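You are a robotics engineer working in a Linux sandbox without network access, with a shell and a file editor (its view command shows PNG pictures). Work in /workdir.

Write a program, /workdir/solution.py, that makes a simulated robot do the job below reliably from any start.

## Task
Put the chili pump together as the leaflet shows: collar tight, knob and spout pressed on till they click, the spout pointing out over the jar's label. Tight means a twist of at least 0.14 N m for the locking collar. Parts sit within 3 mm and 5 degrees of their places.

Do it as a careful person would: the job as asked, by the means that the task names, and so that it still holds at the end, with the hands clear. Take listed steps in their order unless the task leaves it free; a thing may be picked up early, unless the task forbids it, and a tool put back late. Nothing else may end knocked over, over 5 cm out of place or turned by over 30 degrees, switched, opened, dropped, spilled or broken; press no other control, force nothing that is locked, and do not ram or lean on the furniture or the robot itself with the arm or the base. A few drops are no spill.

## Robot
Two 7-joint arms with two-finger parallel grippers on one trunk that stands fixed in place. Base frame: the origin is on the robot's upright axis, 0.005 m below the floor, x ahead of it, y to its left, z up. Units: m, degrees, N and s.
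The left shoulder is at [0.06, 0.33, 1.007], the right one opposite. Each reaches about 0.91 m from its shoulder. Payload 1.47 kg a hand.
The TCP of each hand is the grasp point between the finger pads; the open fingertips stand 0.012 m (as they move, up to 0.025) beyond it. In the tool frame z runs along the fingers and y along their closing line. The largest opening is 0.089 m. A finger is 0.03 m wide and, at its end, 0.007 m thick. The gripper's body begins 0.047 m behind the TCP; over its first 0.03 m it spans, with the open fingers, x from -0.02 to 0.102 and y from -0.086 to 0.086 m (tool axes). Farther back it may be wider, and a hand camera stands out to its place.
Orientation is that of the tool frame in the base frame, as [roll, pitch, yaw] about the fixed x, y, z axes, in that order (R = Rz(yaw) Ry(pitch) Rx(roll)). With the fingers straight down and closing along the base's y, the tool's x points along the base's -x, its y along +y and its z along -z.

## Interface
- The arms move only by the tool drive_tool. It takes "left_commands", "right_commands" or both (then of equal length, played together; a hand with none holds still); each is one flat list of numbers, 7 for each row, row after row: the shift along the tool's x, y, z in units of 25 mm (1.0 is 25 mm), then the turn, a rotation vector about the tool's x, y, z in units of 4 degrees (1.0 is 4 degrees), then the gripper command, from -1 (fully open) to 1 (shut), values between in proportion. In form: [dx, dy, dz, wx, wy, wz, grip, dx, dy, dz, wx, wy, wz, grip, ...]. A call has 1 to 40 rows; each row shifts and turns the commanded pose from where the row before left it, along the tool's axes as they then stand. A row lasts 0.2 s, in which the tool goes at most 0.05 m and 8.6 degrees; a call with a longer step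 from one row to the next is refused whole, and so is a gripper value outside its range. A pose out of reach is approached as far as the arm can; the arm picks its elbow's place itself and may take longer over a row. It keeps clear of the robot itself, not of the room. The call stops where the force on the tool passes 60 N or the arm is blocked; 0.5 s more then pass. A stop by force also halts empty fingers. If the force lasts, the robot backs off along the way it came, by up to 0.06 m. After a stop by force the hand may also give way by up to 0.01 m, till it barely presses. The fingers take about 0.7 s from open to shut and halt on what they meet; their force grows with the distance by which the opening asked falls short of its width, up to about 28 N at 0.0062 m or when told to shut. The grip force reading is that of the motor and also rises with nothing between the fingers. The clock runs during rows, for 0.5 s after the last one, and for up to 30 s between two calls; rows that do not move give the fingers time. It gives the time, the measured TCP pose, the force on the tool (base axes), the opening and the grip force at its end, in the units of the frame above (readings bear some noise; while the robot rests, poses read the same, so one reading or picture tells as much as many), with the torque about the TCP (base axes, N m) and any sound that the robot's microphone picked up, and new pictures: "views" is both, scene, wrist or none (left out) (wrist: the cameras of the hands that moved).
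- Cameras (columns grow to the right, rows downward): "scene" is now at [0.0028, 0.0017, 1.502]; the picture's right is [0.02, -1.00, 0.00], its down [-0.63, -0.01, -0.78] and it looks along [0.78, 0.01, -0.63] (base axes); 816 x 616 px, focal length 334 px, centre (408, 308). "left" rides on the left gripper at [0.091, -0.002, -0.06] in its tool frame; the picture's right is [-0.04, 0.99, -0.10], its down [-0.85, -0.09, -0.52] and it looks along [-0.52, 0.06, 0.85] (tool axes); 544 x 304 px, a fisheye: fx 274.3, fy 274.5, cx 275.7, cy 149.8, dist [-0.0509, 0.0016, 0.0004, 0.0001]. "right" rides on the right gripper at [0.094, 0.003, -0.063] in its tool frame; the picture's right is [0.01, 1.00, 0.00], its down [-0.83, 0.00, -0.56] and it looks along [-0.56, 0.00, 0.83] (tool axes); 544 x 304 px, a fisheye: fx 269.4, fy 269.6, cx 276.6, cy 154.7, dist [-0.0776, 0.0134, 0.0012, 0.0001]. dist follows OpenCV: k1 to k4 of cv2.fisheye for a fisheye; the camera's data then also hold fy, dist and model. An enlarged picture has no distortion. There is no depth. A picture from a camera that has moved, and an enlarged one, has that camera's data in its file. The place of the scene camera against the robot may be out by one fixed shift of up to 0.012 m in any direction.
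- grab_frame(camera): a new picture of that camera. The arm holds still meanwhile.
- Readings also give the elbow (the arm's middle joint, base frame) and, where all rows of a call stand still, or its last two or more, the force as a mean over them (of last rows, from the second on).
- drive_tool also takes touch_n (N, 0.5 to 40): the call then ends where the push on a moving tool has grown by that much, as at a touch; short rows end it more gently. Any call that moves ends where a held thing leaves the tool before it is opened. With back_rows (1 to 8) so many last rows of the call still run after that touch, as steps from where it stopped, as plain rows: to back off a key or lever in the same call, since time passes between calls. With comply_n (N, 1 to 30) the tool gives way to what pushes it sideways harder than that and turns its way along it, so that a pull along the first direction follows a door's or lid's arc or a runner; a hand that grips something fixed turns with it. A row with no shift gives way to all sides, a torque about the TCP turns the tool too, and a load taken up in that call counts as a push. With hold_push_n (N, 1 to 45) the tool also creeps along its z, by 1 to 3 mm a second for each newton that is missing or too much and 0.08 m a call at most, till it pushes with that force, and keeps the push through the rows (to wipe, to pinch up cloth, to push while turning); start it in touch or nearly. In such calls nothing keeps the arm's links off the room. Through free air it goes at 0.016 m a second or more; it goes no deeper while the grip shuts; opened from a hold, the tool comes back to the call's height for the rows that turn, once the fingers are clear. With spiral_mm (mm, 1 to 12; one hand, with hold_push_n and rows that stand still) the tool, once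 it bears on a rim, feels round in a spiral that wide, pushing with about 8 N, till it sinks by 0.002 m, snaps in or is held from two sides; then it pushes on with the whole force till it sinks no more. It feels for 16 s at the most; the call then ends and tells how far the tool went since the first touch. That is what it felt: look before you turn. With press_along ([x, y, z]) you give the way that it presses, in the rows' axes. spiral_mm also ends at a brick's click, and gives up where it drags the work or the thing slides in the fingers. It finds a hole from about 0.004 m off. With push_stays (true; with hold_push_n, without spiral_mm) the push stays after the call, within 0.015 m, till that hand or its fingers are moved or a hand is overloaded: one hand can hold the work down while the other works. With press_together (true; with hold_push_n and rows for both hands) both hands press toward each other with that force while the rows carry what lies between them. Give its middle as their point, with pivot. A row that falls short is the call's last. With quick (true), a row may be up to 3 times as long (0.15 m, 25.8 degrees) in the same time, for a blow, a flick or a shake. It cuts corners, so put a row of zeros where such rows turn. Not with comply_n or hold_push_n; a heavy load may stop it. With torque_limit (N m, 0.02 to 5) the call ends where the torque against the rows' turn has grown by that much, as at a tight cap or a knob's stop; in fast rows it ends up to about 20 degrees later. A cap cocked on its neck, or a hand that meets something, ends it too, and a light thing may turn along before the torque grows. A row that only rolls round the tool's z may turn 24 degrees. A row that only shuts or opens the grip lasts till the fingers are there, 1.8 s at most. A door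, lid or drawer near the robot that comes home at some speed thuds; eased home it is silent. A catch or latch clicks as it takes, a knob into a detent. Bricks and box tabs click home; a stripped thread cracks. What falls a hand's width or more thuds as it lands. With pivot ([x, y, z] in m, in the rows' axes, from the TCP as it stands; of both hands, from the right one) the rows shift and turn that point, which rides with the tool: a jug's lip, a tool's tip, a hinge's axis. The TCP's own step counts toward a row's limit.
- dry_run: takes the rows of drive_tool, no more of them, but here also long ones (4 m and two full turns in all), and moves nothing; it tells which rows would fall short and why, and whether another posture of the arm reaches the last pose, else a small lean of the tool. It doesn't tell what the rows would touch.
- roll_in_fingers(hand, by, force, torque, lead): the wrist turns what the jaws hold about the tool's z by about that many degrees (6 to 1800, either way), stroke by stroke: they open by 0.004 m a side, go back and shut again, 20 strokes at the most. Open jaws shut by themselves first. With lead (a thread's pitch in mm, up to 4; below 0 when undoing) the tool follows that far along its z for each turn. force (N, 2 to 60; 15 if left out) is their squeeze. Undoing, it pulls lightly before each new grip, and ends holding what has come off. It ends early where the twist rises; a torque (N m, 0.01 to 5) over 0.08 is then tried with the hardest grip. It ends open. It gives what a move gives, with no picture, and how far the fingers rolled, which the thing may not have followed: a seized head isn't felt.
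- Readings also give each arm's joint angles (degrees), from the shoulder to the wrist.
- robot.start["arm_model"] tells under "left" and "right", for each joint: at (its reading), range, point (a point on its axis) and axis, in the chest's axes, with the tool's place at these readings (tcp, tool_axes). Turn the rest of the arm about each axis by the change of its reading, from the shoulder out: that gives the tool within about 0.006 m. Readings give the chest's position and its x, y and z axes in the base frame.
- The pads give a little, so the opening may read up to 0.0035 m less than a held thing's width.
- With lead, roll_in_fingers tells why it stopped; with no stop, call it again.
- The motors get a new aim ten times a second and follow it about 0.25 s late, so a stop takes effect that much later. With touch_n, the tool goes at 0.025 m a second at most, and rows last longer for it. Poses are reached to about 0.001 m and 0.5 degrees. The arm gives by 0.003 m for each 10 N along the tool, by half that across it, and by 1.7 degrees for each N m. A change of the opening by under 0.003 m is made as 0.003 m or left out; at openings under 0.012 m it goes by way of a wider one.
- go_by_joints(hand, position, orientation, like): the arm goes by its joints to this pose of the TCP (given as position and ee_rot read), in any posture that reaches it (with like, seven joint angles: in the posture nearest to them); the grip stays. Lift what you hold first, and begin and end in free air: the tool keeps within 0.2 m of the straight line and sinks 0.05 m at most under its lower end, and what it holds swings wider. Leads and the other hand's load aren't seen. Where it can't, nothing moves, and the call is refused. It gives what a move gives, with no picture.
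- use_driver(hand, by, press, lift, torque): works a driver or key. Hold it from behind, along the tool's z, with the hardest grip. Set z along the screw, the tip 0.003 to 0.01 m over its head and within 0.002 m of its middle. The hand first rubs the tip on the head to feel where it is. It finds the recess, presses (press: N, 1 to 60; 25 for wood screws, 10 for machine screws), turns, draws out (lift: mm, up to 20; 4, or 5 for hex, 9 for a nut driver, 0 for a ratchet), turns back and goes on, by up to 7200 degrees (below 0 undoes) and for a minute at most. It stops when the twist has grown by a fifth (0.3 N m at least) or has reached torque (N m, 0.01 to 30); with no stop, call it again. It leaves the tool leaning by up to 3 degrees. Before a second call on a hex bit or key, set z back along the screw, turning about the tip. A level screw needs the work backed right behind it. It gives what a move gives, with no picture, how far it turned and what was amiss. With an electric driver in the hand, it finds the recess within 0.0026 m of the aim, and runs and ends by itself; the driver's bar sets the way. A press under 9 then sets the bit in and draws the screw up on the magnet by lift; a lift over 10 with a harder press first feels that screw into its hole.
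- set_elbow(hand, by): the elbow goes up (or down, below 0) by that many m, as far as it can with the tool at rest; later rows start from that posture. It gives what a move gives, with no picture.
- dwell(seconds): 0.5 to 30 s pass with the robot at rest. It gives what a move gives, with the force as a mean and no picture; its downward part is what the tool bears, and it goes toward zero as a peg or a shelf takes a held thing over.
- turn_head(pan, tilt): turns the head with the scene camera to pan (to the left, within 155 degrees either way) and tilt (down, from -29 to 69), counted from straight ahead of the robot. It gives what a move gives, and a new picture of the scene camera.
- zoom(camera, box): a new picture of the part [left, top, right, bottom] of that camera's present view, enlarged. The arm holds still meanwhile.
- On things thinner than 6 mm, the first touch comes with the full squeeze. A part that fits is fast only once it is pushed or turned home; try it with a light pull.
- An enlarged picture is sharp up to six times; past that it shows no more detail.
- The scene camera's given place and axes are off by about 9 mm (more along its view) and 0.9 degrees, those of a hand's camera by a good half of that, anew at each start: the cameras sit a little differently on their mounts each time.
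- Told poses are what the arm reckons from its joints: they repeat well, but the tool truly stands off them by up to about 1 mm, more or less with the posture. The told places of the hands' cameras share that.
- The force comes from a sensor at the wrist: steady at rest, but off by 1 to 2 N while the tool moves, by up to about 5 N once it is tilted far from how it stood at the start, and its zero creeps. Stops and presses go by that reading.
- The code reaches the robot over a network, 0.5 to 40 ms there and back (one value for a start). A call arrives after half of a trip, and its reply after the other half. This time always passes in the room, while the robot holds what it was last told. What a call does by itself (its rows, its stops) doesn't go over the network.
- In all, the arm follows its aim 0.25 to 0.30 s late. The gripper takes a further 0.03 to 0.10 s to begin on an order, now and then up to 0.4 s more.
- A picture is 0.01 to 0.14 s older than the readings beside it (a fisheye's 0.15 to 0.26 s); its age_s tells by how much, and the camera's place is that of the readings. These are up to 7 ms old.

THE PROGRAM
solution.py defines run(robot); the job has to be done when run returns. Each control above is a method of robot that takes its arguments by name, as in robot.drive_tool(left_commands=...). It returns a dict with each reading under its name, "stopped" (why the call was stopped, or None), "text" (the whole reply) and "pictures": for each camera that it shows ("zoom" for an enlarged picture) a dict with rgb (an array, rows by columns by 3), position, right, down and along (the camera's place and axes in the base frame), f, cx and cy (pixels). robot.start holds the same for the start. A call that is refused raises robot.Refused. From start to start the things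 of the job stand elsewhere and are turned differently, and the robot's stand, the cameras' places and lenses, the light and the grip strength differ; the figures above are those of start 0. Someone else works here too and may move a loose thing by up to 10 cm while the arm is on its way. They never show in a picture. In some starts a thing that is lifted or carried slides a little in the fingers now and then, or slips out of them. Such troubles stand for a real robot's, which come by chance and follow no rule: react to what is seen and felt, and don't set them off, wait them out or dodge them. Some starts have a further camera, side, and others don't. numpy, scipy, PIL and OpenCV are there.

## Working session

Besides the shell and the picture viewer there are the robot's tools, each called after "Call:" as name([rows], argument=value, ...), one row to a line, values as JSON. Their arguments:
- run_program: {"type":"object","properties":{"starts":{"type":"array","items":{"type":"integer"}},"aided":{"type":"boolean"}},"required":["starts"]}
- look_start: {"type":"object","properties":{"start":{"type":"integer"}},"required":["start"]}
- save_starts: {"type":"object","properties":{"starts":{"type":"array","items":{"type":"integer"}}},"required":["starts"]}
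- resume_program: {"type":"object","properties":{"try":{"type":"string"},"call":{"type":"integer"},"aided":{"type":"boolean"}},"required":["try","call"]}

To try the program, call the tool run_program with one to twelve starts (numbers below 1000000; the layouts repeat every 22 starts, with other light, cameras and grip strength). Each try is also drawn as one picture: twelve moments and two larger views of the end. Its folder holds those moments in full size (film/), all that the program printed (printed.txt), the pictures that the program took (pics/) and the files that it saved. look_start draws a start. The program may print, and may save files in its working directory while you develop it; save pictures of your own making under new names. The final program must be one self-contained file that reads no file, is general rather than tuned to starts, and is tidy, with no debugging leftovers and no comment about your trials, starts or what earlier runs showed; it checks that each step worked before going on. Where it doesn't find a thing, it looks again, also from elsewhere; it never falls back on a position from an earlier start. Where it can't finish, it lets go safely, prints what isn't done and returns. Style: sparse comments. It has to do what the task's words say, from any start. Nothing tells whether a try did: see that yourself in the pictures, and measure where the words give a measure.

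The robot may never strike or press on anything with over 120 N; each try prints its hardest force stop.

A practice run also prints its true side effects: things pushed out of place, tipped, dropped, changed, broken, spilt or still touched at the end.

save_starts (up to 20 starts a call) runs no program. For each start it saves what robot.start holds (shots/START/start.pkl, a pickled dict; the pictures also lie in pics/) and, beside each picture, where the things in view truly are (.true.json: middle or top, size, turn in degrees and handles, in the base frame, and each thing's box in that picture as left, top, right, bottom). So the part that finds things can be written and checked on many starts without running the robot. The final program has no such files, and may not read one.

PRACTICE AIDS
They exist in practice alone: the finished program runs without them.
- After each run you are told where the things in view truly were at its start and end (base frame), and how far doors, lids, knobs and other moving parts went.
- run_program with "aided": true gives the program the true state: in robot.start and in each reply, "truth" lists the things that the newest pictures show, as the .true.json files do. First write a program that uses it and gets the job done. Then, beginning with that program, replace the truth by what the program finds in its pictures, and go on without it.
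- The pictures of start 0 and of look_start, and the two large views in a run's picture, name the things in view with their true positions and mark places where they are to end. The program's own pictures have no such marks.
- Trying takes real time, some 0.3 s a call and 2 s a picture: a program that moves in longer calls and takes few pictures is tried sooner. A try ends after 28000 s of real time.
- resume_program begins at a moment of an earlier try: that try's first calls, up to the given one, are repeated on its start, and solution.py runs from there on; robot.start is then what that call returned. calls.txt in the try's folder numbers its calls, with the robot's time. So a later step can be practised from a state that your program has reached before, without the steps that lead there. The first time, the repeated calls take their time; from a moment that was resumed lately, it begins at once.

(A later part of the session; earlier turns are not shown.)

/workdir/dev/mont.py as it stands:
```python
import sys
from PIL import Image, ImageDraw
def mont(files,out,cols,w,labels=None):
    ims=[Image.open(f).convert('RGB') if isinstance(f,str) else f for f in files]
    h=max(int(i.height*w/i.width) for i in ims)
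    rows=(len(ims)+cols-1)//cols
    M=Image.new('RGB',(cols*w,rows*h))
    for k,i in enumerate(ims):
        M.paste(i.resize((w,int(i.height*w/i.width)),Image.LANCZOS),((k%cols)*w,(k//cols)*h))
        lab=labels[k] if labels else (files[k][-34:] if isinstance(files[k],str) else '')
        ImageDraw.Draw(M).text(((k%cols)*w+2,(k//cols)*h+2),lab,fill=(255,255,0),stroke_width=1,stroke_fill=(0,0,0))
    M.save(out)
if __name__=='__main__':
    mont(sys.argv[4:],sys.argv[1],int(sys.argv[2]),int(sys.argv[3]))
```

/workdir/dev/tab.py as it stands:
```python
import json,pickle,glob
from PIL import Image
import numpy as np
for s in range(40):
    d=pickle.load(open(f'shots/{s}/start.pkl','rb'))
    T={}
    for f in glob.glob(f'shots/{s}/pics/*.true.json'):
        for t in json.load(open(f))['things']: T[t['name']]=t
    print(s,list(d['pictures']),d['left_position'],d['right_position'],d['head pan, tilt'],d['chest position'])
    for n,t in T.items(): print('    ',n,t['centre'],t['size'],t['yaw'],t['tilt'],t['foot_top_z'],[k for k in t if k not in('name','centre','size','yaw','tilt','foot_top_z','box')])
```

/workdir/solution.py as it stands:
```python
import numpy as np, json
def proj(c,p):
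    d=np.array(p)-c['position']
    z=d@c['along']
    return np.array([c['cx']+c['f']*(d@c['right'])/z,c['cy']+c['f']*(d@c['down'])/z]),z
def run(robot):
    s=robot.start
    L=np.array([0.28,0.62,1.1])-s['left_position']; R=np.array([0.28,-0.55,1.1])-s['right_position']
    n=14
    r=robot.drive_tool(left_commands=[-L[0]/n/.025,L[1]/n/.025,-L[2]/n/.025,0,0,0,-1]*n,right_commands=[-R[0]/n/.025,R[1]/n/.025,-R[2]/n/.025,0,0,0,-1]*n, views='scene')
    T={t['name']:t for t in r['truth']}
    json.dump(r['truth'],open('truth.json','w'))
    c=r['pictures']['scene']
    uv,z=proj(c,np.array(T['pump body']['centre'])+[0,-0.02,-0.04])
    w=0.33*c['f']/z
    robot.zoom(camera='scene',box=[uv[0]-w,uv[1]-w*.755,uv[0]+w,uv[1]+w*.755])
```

View /workdir/view/a.png

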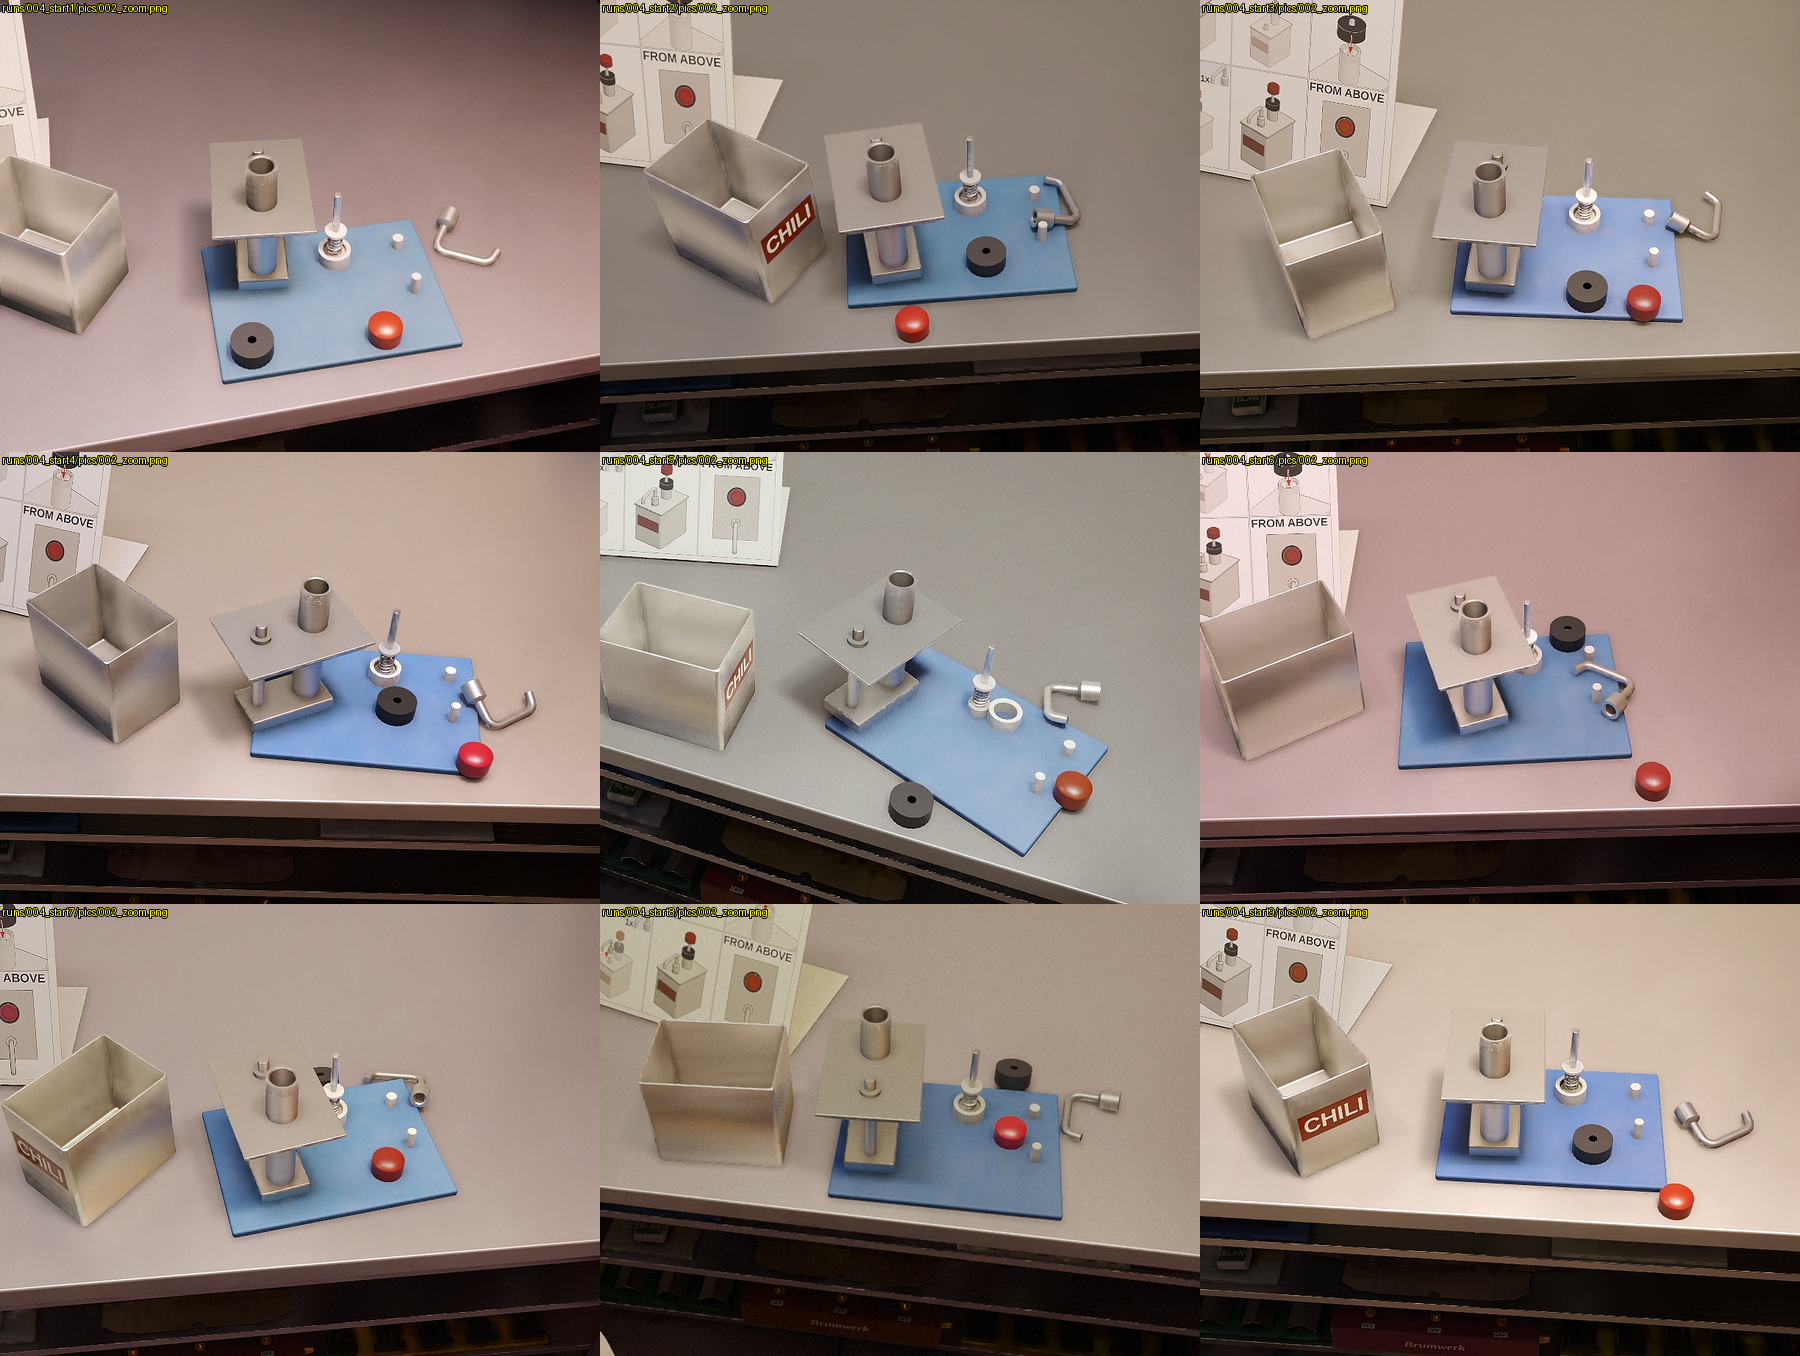

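View /workdir/view/b.png

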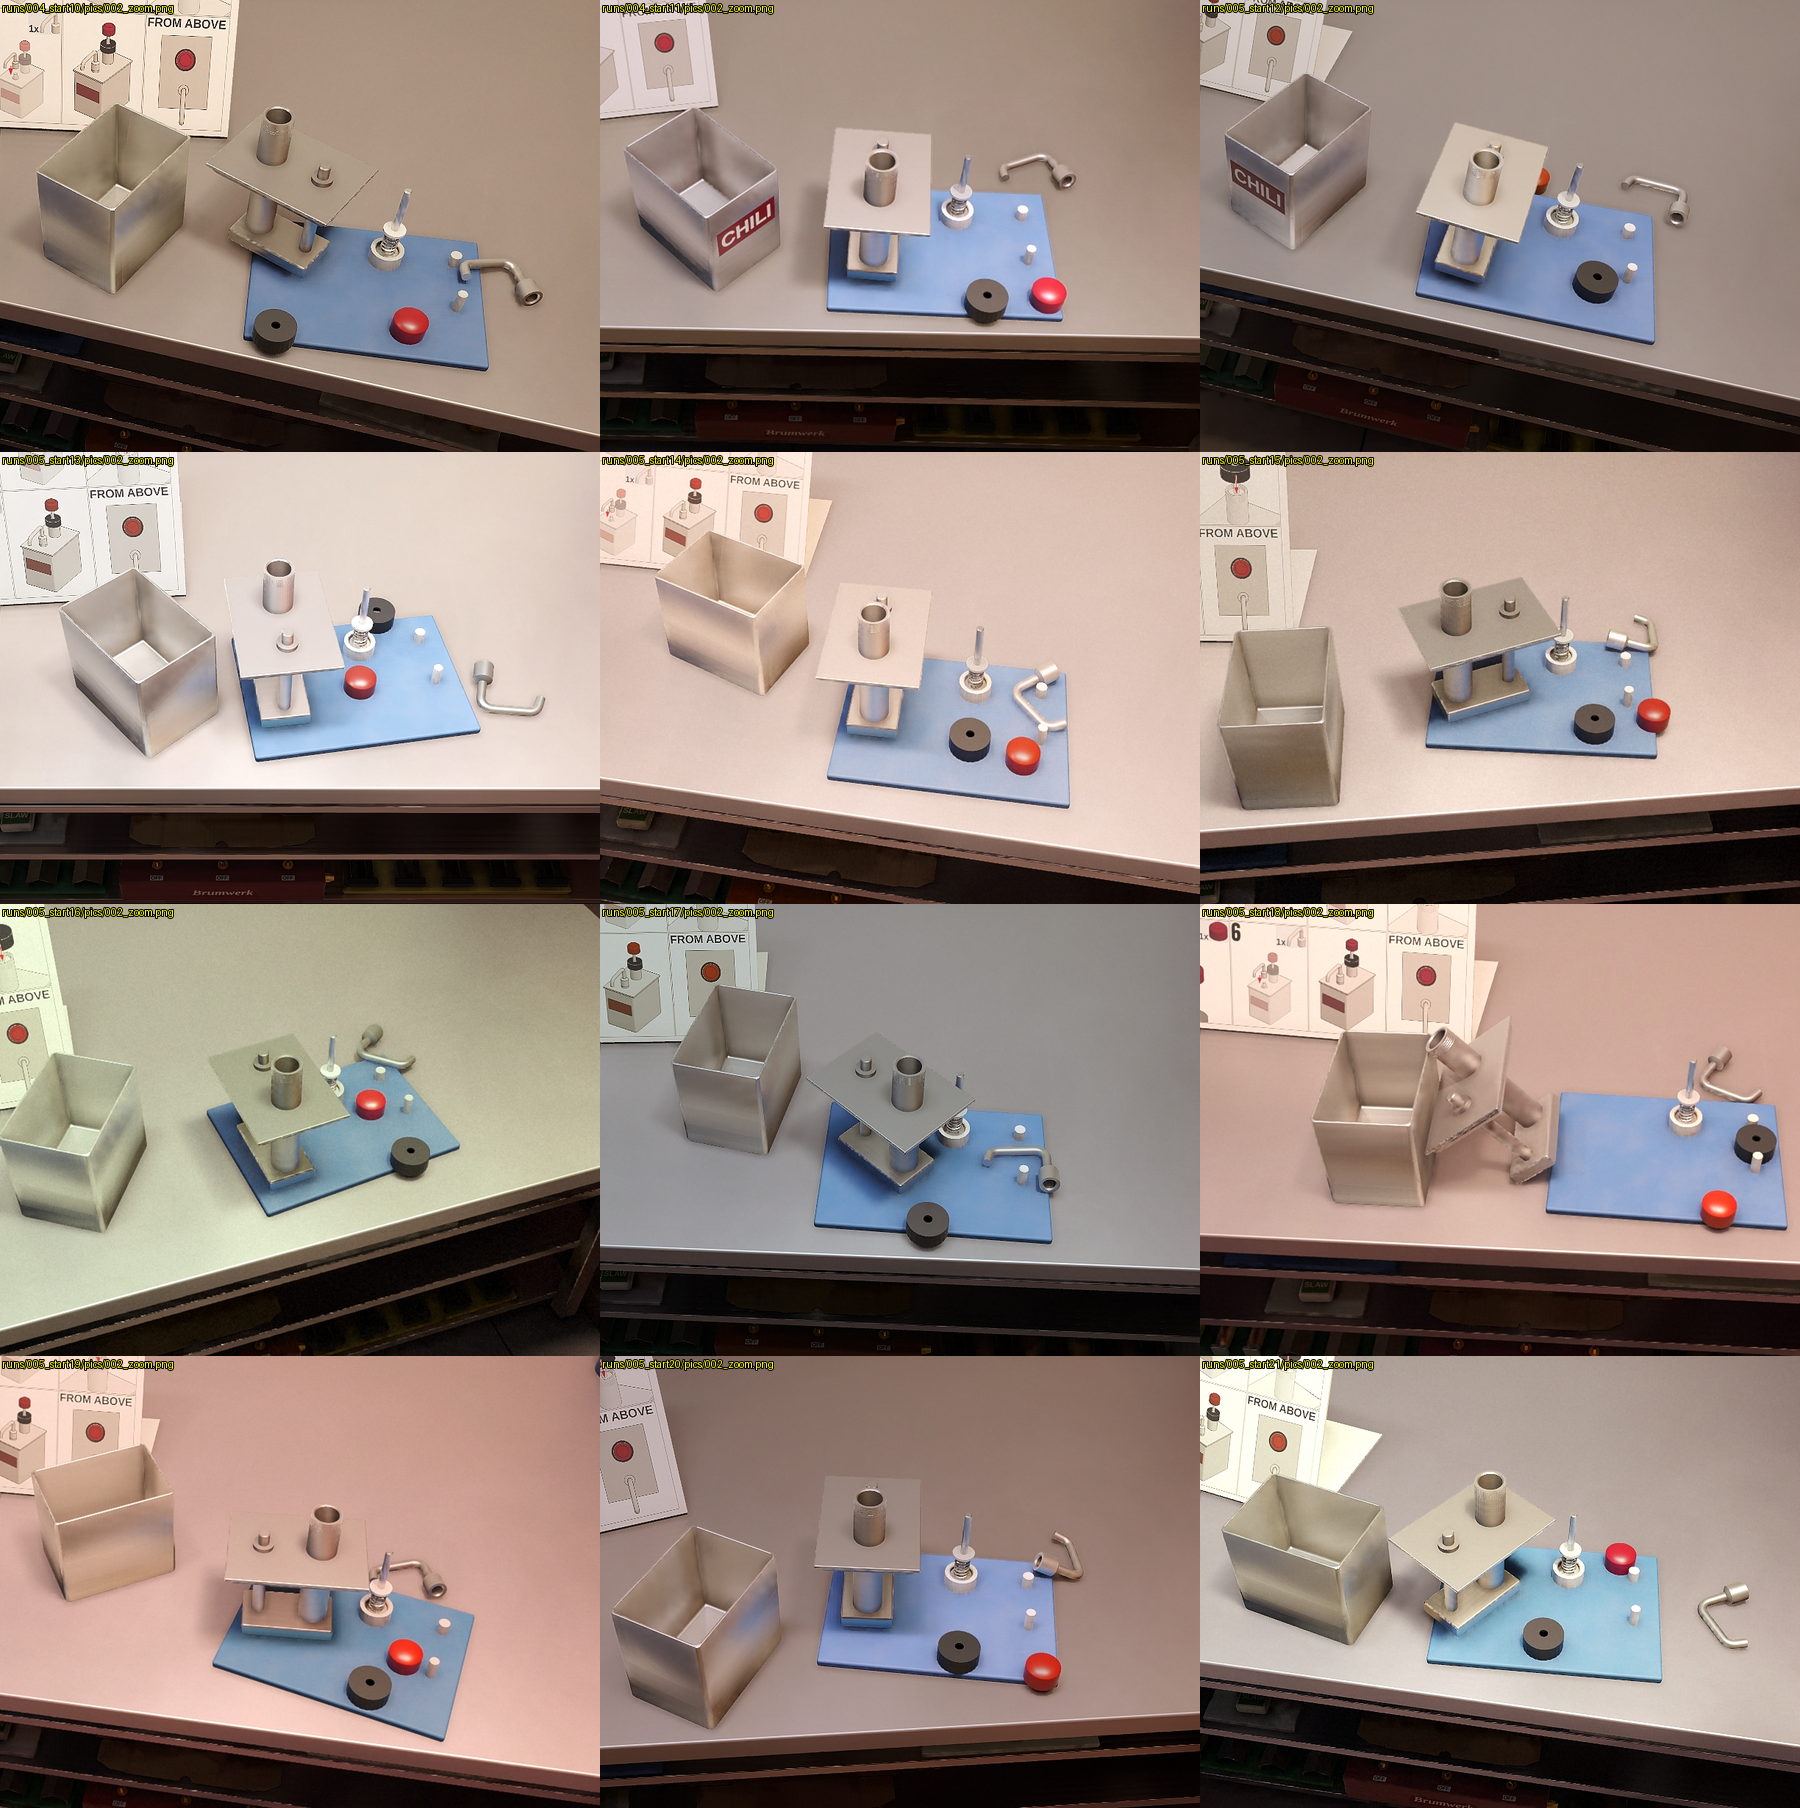

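View /workdir/view/c.png

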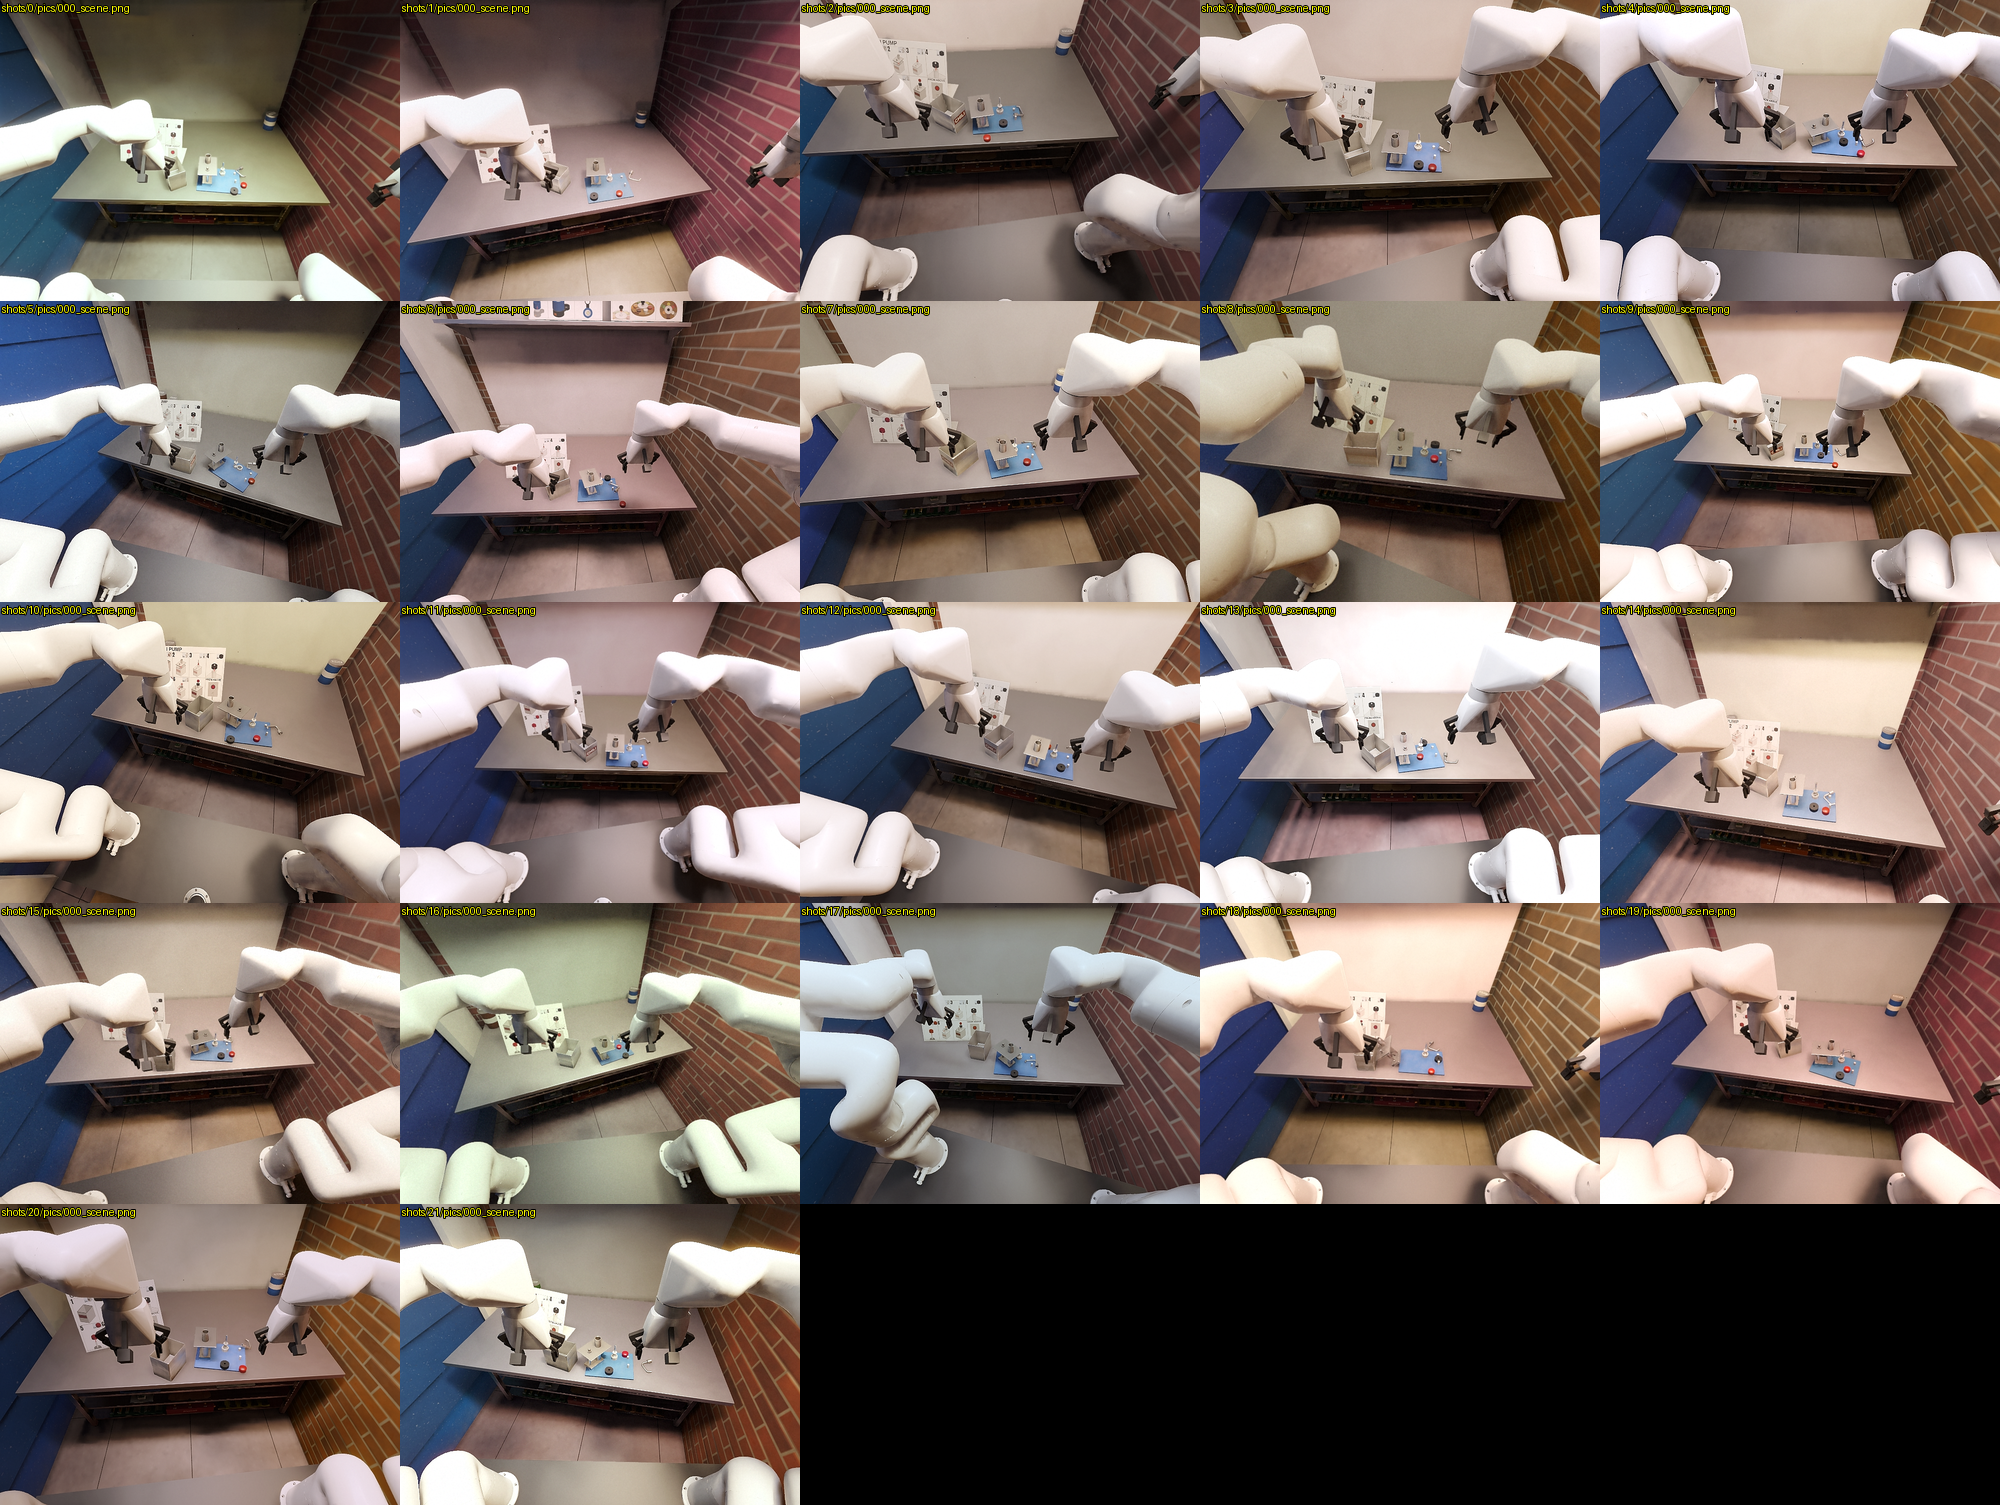

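View /workdir/runs/004_start8/film.png

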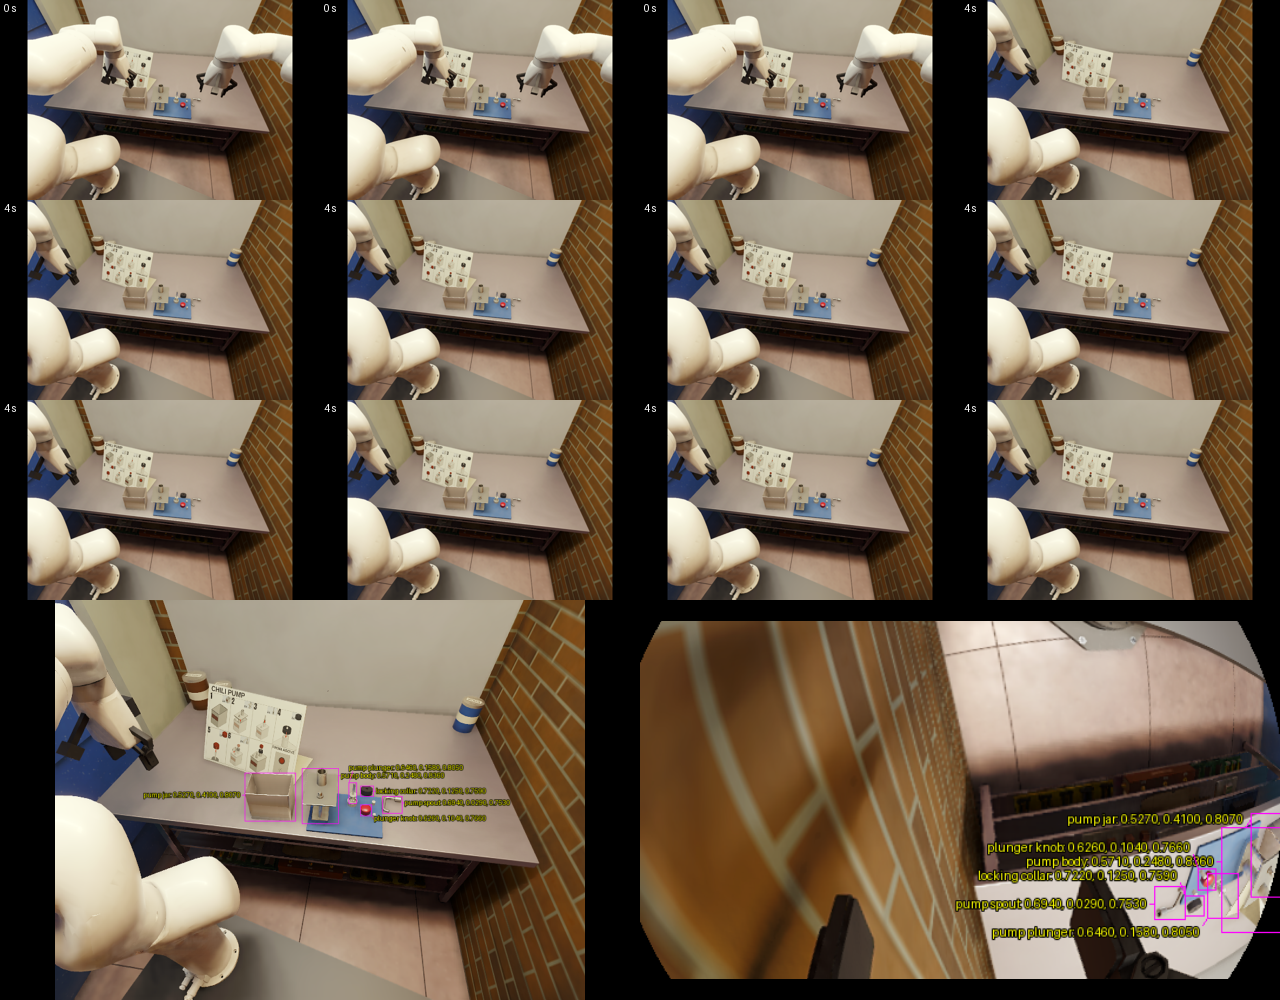

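```bash
cd /workdir
cat > dev/xbase.py <<'E'
import numpy as np, json, pickle, cv2
from scipy.spatial.transform import Rotation as Rot
np.set_printoptions(precision=4,suppress=True,linewidth=170)
def pose(R=None,p=(0,0,0)):
    T=np.eye(4); T[:3,3]=p
    if R is not None: T[:3,:3]=R
    return T
def rz(a): return Rot.from_euler('z',a,degrees=True).as_matrix()
def ry(a): return Rot.from_euler('y',a,degrees=True).as_matrix()
def rx(a): return Rot.from_euler('x',a,degrees=True).as_matrix()
DOWN=np.diag([-1.,1,-1])
def tool(p,az=0,tilt=0,roll=0): return pose(rz(az)@ry(-tilt)@DOWN@rz(roll),p)
class X:
    def __init__(s,robot):
        s.robot=robot; s.r=robot.start; s.g={'left':-1,'right':-1}; s.n=0; s.log=[]
        for h in s.g:
            if s.r[h+'_finger_force']>8: s.g[h]=1
            else: s.g[h]=float(np.clip(1-2*s.r[h+'_gripper_width']/0.089,-1,1))
    def T(s,h): return pose(Rot.from_euler('xyz',s.r[h+'_ee_rot'],degrees=True).as_matrix(),s.r[h+'_position'])
    def show(s,h,tag=''):
        r=s.r
        extra=[l for l in r['text'].split('\n') if not l.startswith(('left_','right_','chest','head','time_s','truth','left joints','right joints'))]
        print(tag,'t',r['time_s'],h,r[h+'_position'],r[h+'_ee_rot'],'F',r[h+'_force'],'M',r[h+'_torque'],'w',r[h+'_gripper_width'],r[h+'_finger_force'],extra)
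    def rows(s,h,rows,tag='',**k):
        s.r=s.robot.drive_tool(**{h+'_commands':[float(v) for r in rows for v in r]},**k)
        if tag is not None: s.show(h,tag)
        return s.r
    def move(s,h,T,step=0.03,turn=7,tag='move',**k):
        A=s.T(h); rv=Rot.from_matrix(A[:3,:3].T@T[:3,:3]).as_rotvec(); d=T[:3,3]-A[:3,3]
        n=int(max(1,np.ceil(np.linalg.norm(d)/step),np.ceil(np.degrees(np.linalg.norm(rv))/turn)))
        rows=[]
        for i in range(n):
            R=A[:3,:3]@Rot.from_rotvec(rv*i/n).as_matrix()
            rows.append([*(R.T@d/n/0.025),*(np.degrees(rv)/n/4),s.g[h]])
        for i in range(0,n,40):
            s.rows(h,rows[i:i+40],tag,**k)
            if s.r['stopped']: break
        return s.r
    def shift(s,h,d,**k):
        T=s.T(h); T[:3,3]+=d; return s.move(h,T,**k)
    def grip(s,h,w,tag='grip'):
        s.g[h]=float(np.clip(1-2*w/0.089,-1,1)); return s.rows(h,[[0]*6+[s.g[h]]],tag)
    def truth(s,show=True):
        r=s.robot.grab_frame(camera='scene')
        T={t['name'].split()[-1]:t for t in r['truth']}
        if show:
            for n,t in T.items():
                if show is True or n in show: print('   ',n,t['centre'],t['yaw'],t['tilt'],t['foot_top_z'])
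        return T
    def keep(s,cam,c,tag):
        c=dict(c); c['cam']=cam; c['tag']=tag; c['tools']={h:s.T(h) for h in s.g}; c['w']={h:s.r[h+'_gripper_width'] for h in s.g}; c['q']={h:s.r[h+'_joint angles'] for h in s.g}
        c['rgb']=cv2.imencode('.png',c['rgb'])[1]
        s.log.append(c); pickle.dump(s.log,open('log.pkl','wb'))
    def grab(s,cam,tag=''):
        c=s.robot.grab_frame(camera=cam)['pictures'][cam]; s.keep(cam,c,tag); return c
    def zoom(s,cam,box,tag=''):
        r=s.robot.zoom(camera=cam,box=[float(b) for b in box]); c=r['pictures']['zoom']; s.keep(cam,c,tag); s.ztext=r['text']; return c
E
cat > dev/e1.py <<'E'
def run(robot):
    x=X(robot)
    x.move('right',tool([0.60,-0.36,0.88],0,0))
    x.move('left',tool([0.35,0.45,1.1],0,0))
    for w in (0.089,0.04,0.0):
        x.grip('right',w)
        c=x.grab('right')
        print({k:(v if k!='rgb' else v.shape) for k,v in c.items()})
        for box in ([0,0,544,304],[100,110,450,304],[200,200,350,304]):
            c=x.zoom('right',box)
            print(box,{k:(v if k!='rgb' else v.shape) for k,v in c.items()},x.ztext[-200:])
    x.move('right',tool([0.55,-0.1,1.05],90,60))
    x.grab('scene')
    x.grip('right',0.089)
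    x.grab('scene')
E
cat dev/xbase.py dev/e1.py > solution.py
```

```text
(no output)
```

Call:
run_program(starts=[0], aided=true)

```text
start 0: the program ran to its end; ended at 15 s after 21 calls; force stops 0; side effects: none; picture: runs/006_start0/film.png
truly, at the start (base frame, m): pump jar middle [0.643, 0.178, 0.808], turned 117.0 degrees; pump body middle [0.649, -0.017, 0.836], turned -94.0 degrees; pump plunger middle [0.686, -0.109, 0.805], turned -11.0 degrees; locking collar middle [0.55, -0.161, 0.765], turned 146.0 degrees; plunger knob middle [0.6, -0.224, 0.757], turned 2.0 degrees; pump spout middle [0.699, -0.229, 0.758], turned -84.0 degrees
truly, at the end (base frame, m): pump jar middle [0.643, 0.178, 0.808], turned 117.0 degrees; pump body middle [0.649, -0.017, 0.836], turned -94.0 degrees; pump plunger middle [0.686, -0.109, 0.805], turned -11.0 degrees; locking collar middle [0.55, -0.161, 0.765], turned 146.0 degrees; plunger knob middle [0.6, -0.224, 0.757], turned 2.0 degrees; pump spout middle [0.699, -0.229, 0.758], turned -84.0 degrees; pump parts board middle [0.643, -0.084, 0.762], turned -96.0 degrees
0035, 0.5564]), 'along': array([ 0.5564,  0.0048, -0.831 ]), 'f': 126.8, 'cx': 271.8, 'cy': 271.8, 'age_s': 0.21, 'rgb': (544, 544, 3)} 0.47 times; it has an f, cx and cy of its own
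[100, 110, 450, 304] {'position': array([ 0.5051, -0.3562,  0.9422]), 'right': array([-0.0056,  1.    ,  0.0019]), 'down': array([0.831 , 0.0035, 0.5564]), 'along': array([ 0.5564,  0.0048, -0.831 ]), 'f': 282.6, 'cx': 275.8, 'cy': 184.5, 'age_s': 0.194, 'rgb': (544, 544, 3)} 1.05 times; it has an f, cx and cy of its own
[200, 200, 350, 304] {'position': array([ 0.5051, -0.3562,  0.9422]), 'right': array([-0.0056,  1.    ,  0.0019]), 'down': array([0.831 , 0.0035, 0.5564]), 'along': array([ 0.5564,  0.0048, -0.831 ]), 'f': 815.8, 'cx': 278.0, 'cy': -68.5, 'age_s': 0.211, 'rgb': (544, 544, 3)} 3.03 times; it has an f, cx and cy of its own
grip t 9.3 right [0.5996, -0.3599, 0.88] [180.0, 0.1, -179.9] F [-0.1, 0.0, -0.1] M [0.0, -0.01, 0.0] w 0.0 20.3 []
{'position': array([ 0.5051, -0.3561,  0.9422]), 'right': array([-0.0056,  1.    ,  0.002 ]), 'down': array([0.831 , 0.0035, 0.5564]), 'along': array([ 0.5564,  0.0048, -0.831 ]), 'f': 269.4, 'cx': 276.6, 'cy': 154.7, 'fy': 269.6, 'dist': array([-0.0776,  0.0134,  0.0012,  0.0001]), 'model': 'fisheye', 'age_s': 0.207, 'rgb': (304, 544, 3)}
[0, 0, 544, 304] {'position': array([ 0.5051, -0.3562,  0.9422]), 'right': array([-0.0056,  1.    ,  0.002 ]), 'down': array([0.831 , 0.0035, 0.5564]), 'along': array([ 0.5564,  0.0048, -0.831 ]), 'f': 126.8, 'cx': 271.8, 'cy': 271.8, 'age_s': 0.214, 'rgb': (544, 544, 3)} 0.47 times; it has an f, cx and cy of its own
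[100, 110, 450, 304] {'position': array([ 0.5051, -0.3562,  0.9422]), 'right': array([-0.0056,  1.    ,  0.0019]), 'down': array([0.831 , 0.0035, 0.5564]), 'along': array([ 0.5564,  0.0048, -0.831 ]), 'f': 282.6, 'cx': 275.8, 'cy': 184.5, 'age_s': 0.197, 'rgb': (544, 544, 3)} 1.05 times; it has an f, cx and cy of its own
[200, 200, 350, 304] {'position': array([ 0.5051, -0.3561,  0.9422]), 'right': array([-0.0056,  1.    ,  0.002 ]), 'down': array([0.831 , 0.0035, 0.5564]), 'along': array([ 0.5563,  0.0048, -0.831 ]), 'f': 815.8, 'cx': 278.0, 'cy': -68.5, 'age_s': 0.214, 'rgb': (544, 544, 3)} 3.03 times; it has an f, cx and cy of its own
move t 13.1 right [0.5499, -0.1001, 1.0508] [180.0, 59.9, -89.8] F [-0.6, -1.7, -4.0] M [0.65, -0.04, -0.07] w 0.0 20.7 []
grip t 14.5 right [0.5505, -0.1007, 1.0507] [-180.0, 60.0, -89.9] F [-0.4, -1.7, -4.2] M [0.67, -0.03, -0.06] w 0.0889 0.1 []
```

```bash
cd /workdir; ls runs/006_start0 runs/006_start0/pics | grep -v json | tr '\n' ' '; cd runs/006_start0/pics; python3 ../../../dev/mont.py ../../../view/a.png 4 450 00[1-9]*.png 01[0-2]*.png; head -3 ../printed.txt | cut -c1-300
```

```text
runs/006_start0: calls.txt film film.png log.pkl pics printed.txt solution.py  runs/006_start0/pics: 000_left.png 000_right.png 000_scene.png 005_right.png 006_zoom.png 007_zoom.png 008_zoom.png 010_right.png 011_zoom.png 012_zoom.png 013_zoom.png 015_right.png 016_zoom.png 017_zoom.png 018_zoom.png 021_scene.png 023_scene.png move t 3.6 right [0.5998, -0.3604, 0.8801] [180.0, 0.0, 180.0] F [-0.2, -0.1, 0.1] M [0.01, -0.03, 0.0] w 0.0889 0.0 []
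move t 5.9 left [0.3498, 0.4501, 1.1003] [-179.8, 0.1, -180.0] F [0.3, -0.1, -0.1] M [0.0, 0.04, 0.01] w 0.0889 0.0 []
grip t 6.7 right [0.5995, -0.3599, 0.88] [180.0, 0.1, -179.9] F [-0.2, 0.0, -0.1] M [0.0, -0.03, -0.01] w 0.0889 0.0 []
```

View /workdir/view/a.png

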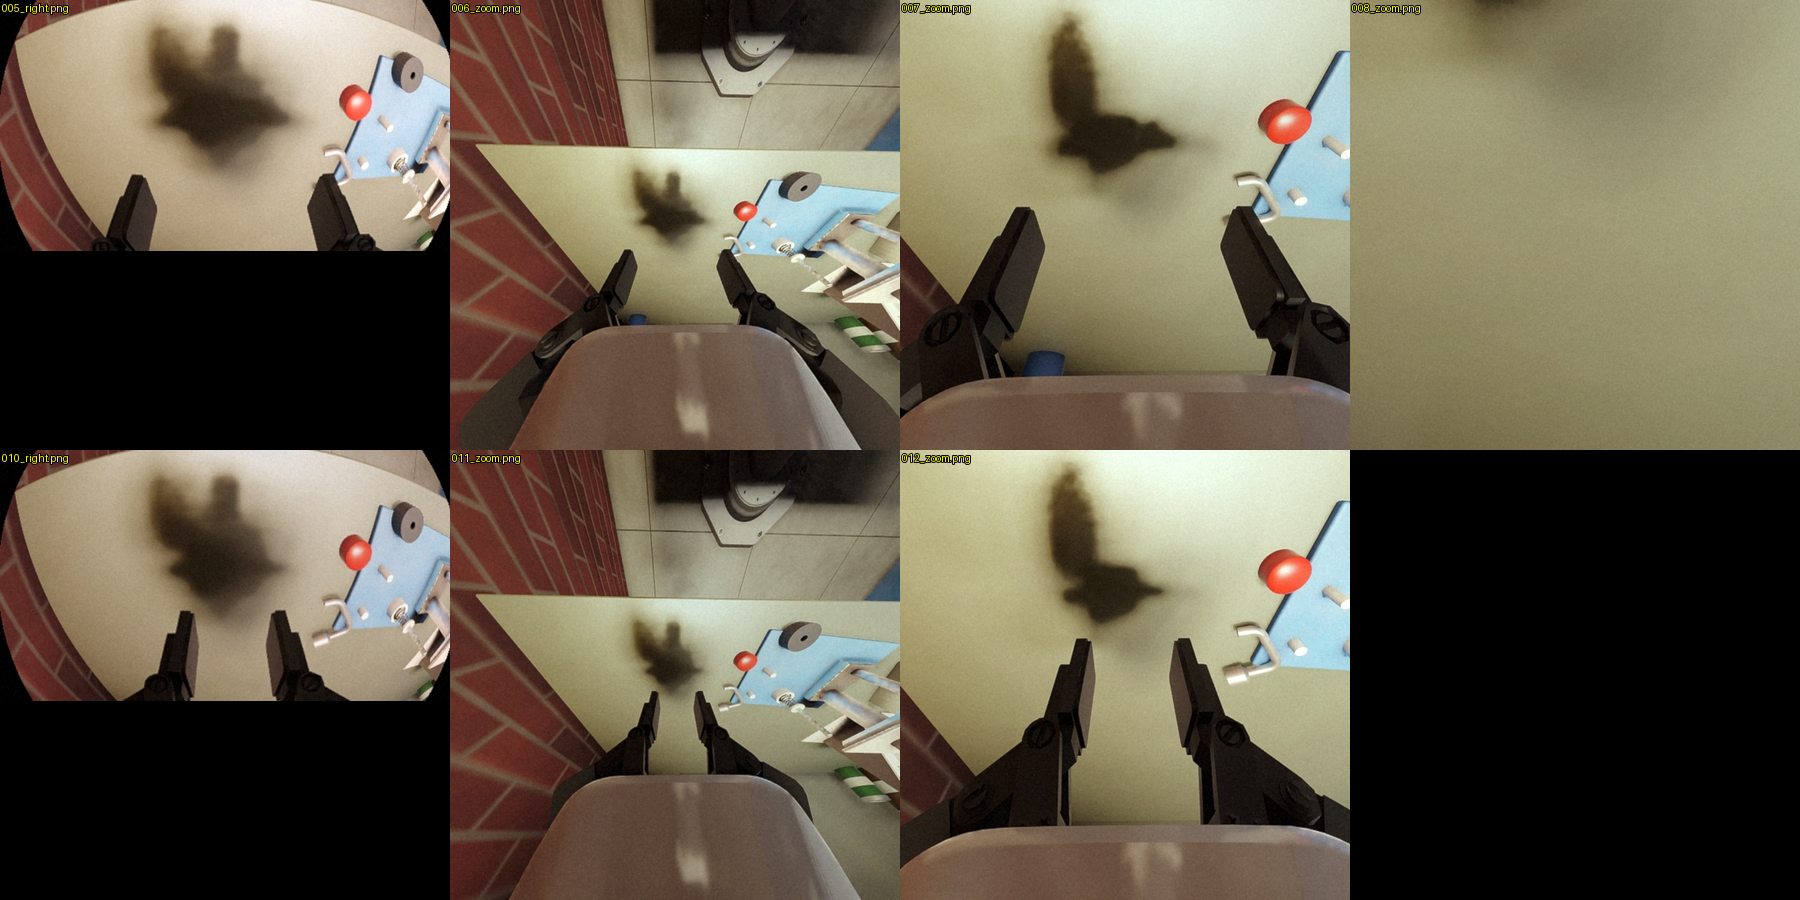

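View /workdir/runs/006_start0/pics/014_scene.png

```text
The path /workdir/runs/006_start0/pics/014_scene.png does not exist. Please provide a valid path.
```

```bash
cd /workdir; cat >> dev/xbase.py <<'E'
    def setup(s,P=None):
        P=P or s.robot.start['pictures']
        s.lens={k:{a:b for a,b in P[k].items() if a!='rgb'} for k in P}
        s.mount={h:np.linalg.inv(s.T(h))@campose(P[h]) for h in s.g}
    def campose(s,cam): return campose(s.lens[cam]) if cam=='scene' else s.T(cam)@s.mount[cam]
    def look(s,cam,p,rad,tag=''):
        c=s.lens[cam]; q=(np.linalg.inv(s.campose(cam))@np.r_[p,1])[:3]
        n=q[:2]/q[2]; h=max(rad/q[2],(272 if cam!='scene' else 308)/6/c['f'])
        if cam=='scene':
            lo=(n-[h*816/616,h])*c['f']+[c['cx'],c['cy']]; hi=(n+[h*816/616,h])*c['f']+[c['cx'],c['cy']]
        else:
            pts=n+h*np.array([[-1,-1],[1,-1],[1,1],[-1,1]])
            r=np.linalg.norm(pts,axis=1); t=np.arctan(r); d=t*(1+sum(k*t**(2*i+2) for i,k in enumerate(c['dist'])))
            uv=pts*(d/r)[:,None]*[c['f'],c['fy']]+[c['cx'],c['cy']]
            lo=[max(uv[0,0],uv[3,0]),max(uv[0,1],uv[1,1])]; hi=[min(uv[1,0],uv[2,0]),min(uv[2,1],uv[3,1])]
            lo=np.maximum(lo,0); hi=np.minimum(hi,[544,304])
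        z=s.zoom(cam,[*lo,*hi],tag)
        print('look',cam,tag,'wanted',n,h,'got',(np.array(z['rgb'].shape[1::-1])/2-[z['cx'],z['cy']])/z['f'],z['rgb'].shape[0]/2/z['f'],lo,hi)
        return z
    def aim(s,h,p,dist,az,tilt,roll=0):
        T=tool([0,0,0],az,tilt,roll); C=T@s.mount[h]
        T[:3,3]=np.array(p)-C[:3,3]-dist*C[:3,2]
        return T
def campose(c): return pose(np.array([c['right'],c['down'],c['along']]).T,c['position'])
E
cat > dev/e2.py <<'E'
def run(robot):
    x=X(robot); x.setup()
    x.move('left',tool([0.35,0.45,1.1],0,0))
    x.move('right',tool([0.40,-0.35,1.1],0,0))
    T=x.truth()
    sp=T['spout']['centre']; kn=T['knob']['centre']; co=T['collar']['centre']; pl=T['plunger']['centre']; bo=np.array(T['body']['centre']); ja=np.array(T['jar']['centre'])
    for n,p,r in (('spout',sp,.06),('knob',kn,.04),('collar',co,.04),('plunger',pl,.06),('body',bo,.13),('jar',ja,.13)): x.look('scene',p,r,n)
    for n,p,d,r,views in (('spout',sp,.21,.058,[(0,-30,0),(60,0,0),(-70,0,0),(150,0,0)]),
                          ('knob',kn,.19,.03,[(80,0,0),(0,10,0)]),
                          ('collar',co,.21,.035,[(70,20,0),(40,10,0)]),
                          ('plunger',pl,.24,.06,[(60,30,0),(90,30,0)]),
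                          ('body',bo,.34,.12,[(80,35,0),(30,35,0),(40,0,0)])):
        for v in views:
            x.move('right',x.aim('right',p,d,*v))
            x.look('right',p,r,n)
            if n=='body': x.look('right',p+[0,0,.06],.06,'barrel')
    x.move('right',tool([0.45,-0.12,1.05],90,90,90))
    for v in [(-30,0,0),(-50,35,0)]:
        x.move('left',x.aim('left',bo,.34,*v)); x.look('left',bo,.12,'body'); x.look('left',bo+[0,0,.06],.06,'barrel')
    for v in [(0,20,0),(-10,-10,0)]:
        x.move('left',x.aim('left',ja,.34,*v)); x.look('left',ja,.13,'jar')
    x.move('left',tool([0.35,0.45,1.1],0,0))
    for roll in (45,-45):
        x.move('right',tool([0.45,0.05,1.05],90,90,roll))
        for w in (0.089,0.04,0):
            x.grip('right',w)
            x.look('scene',[0.45,-0.04,1.05],.14,'gripper')
E
cat dev/xbase.py dev/e2.py > solution.py
```

```text
(no output)
```

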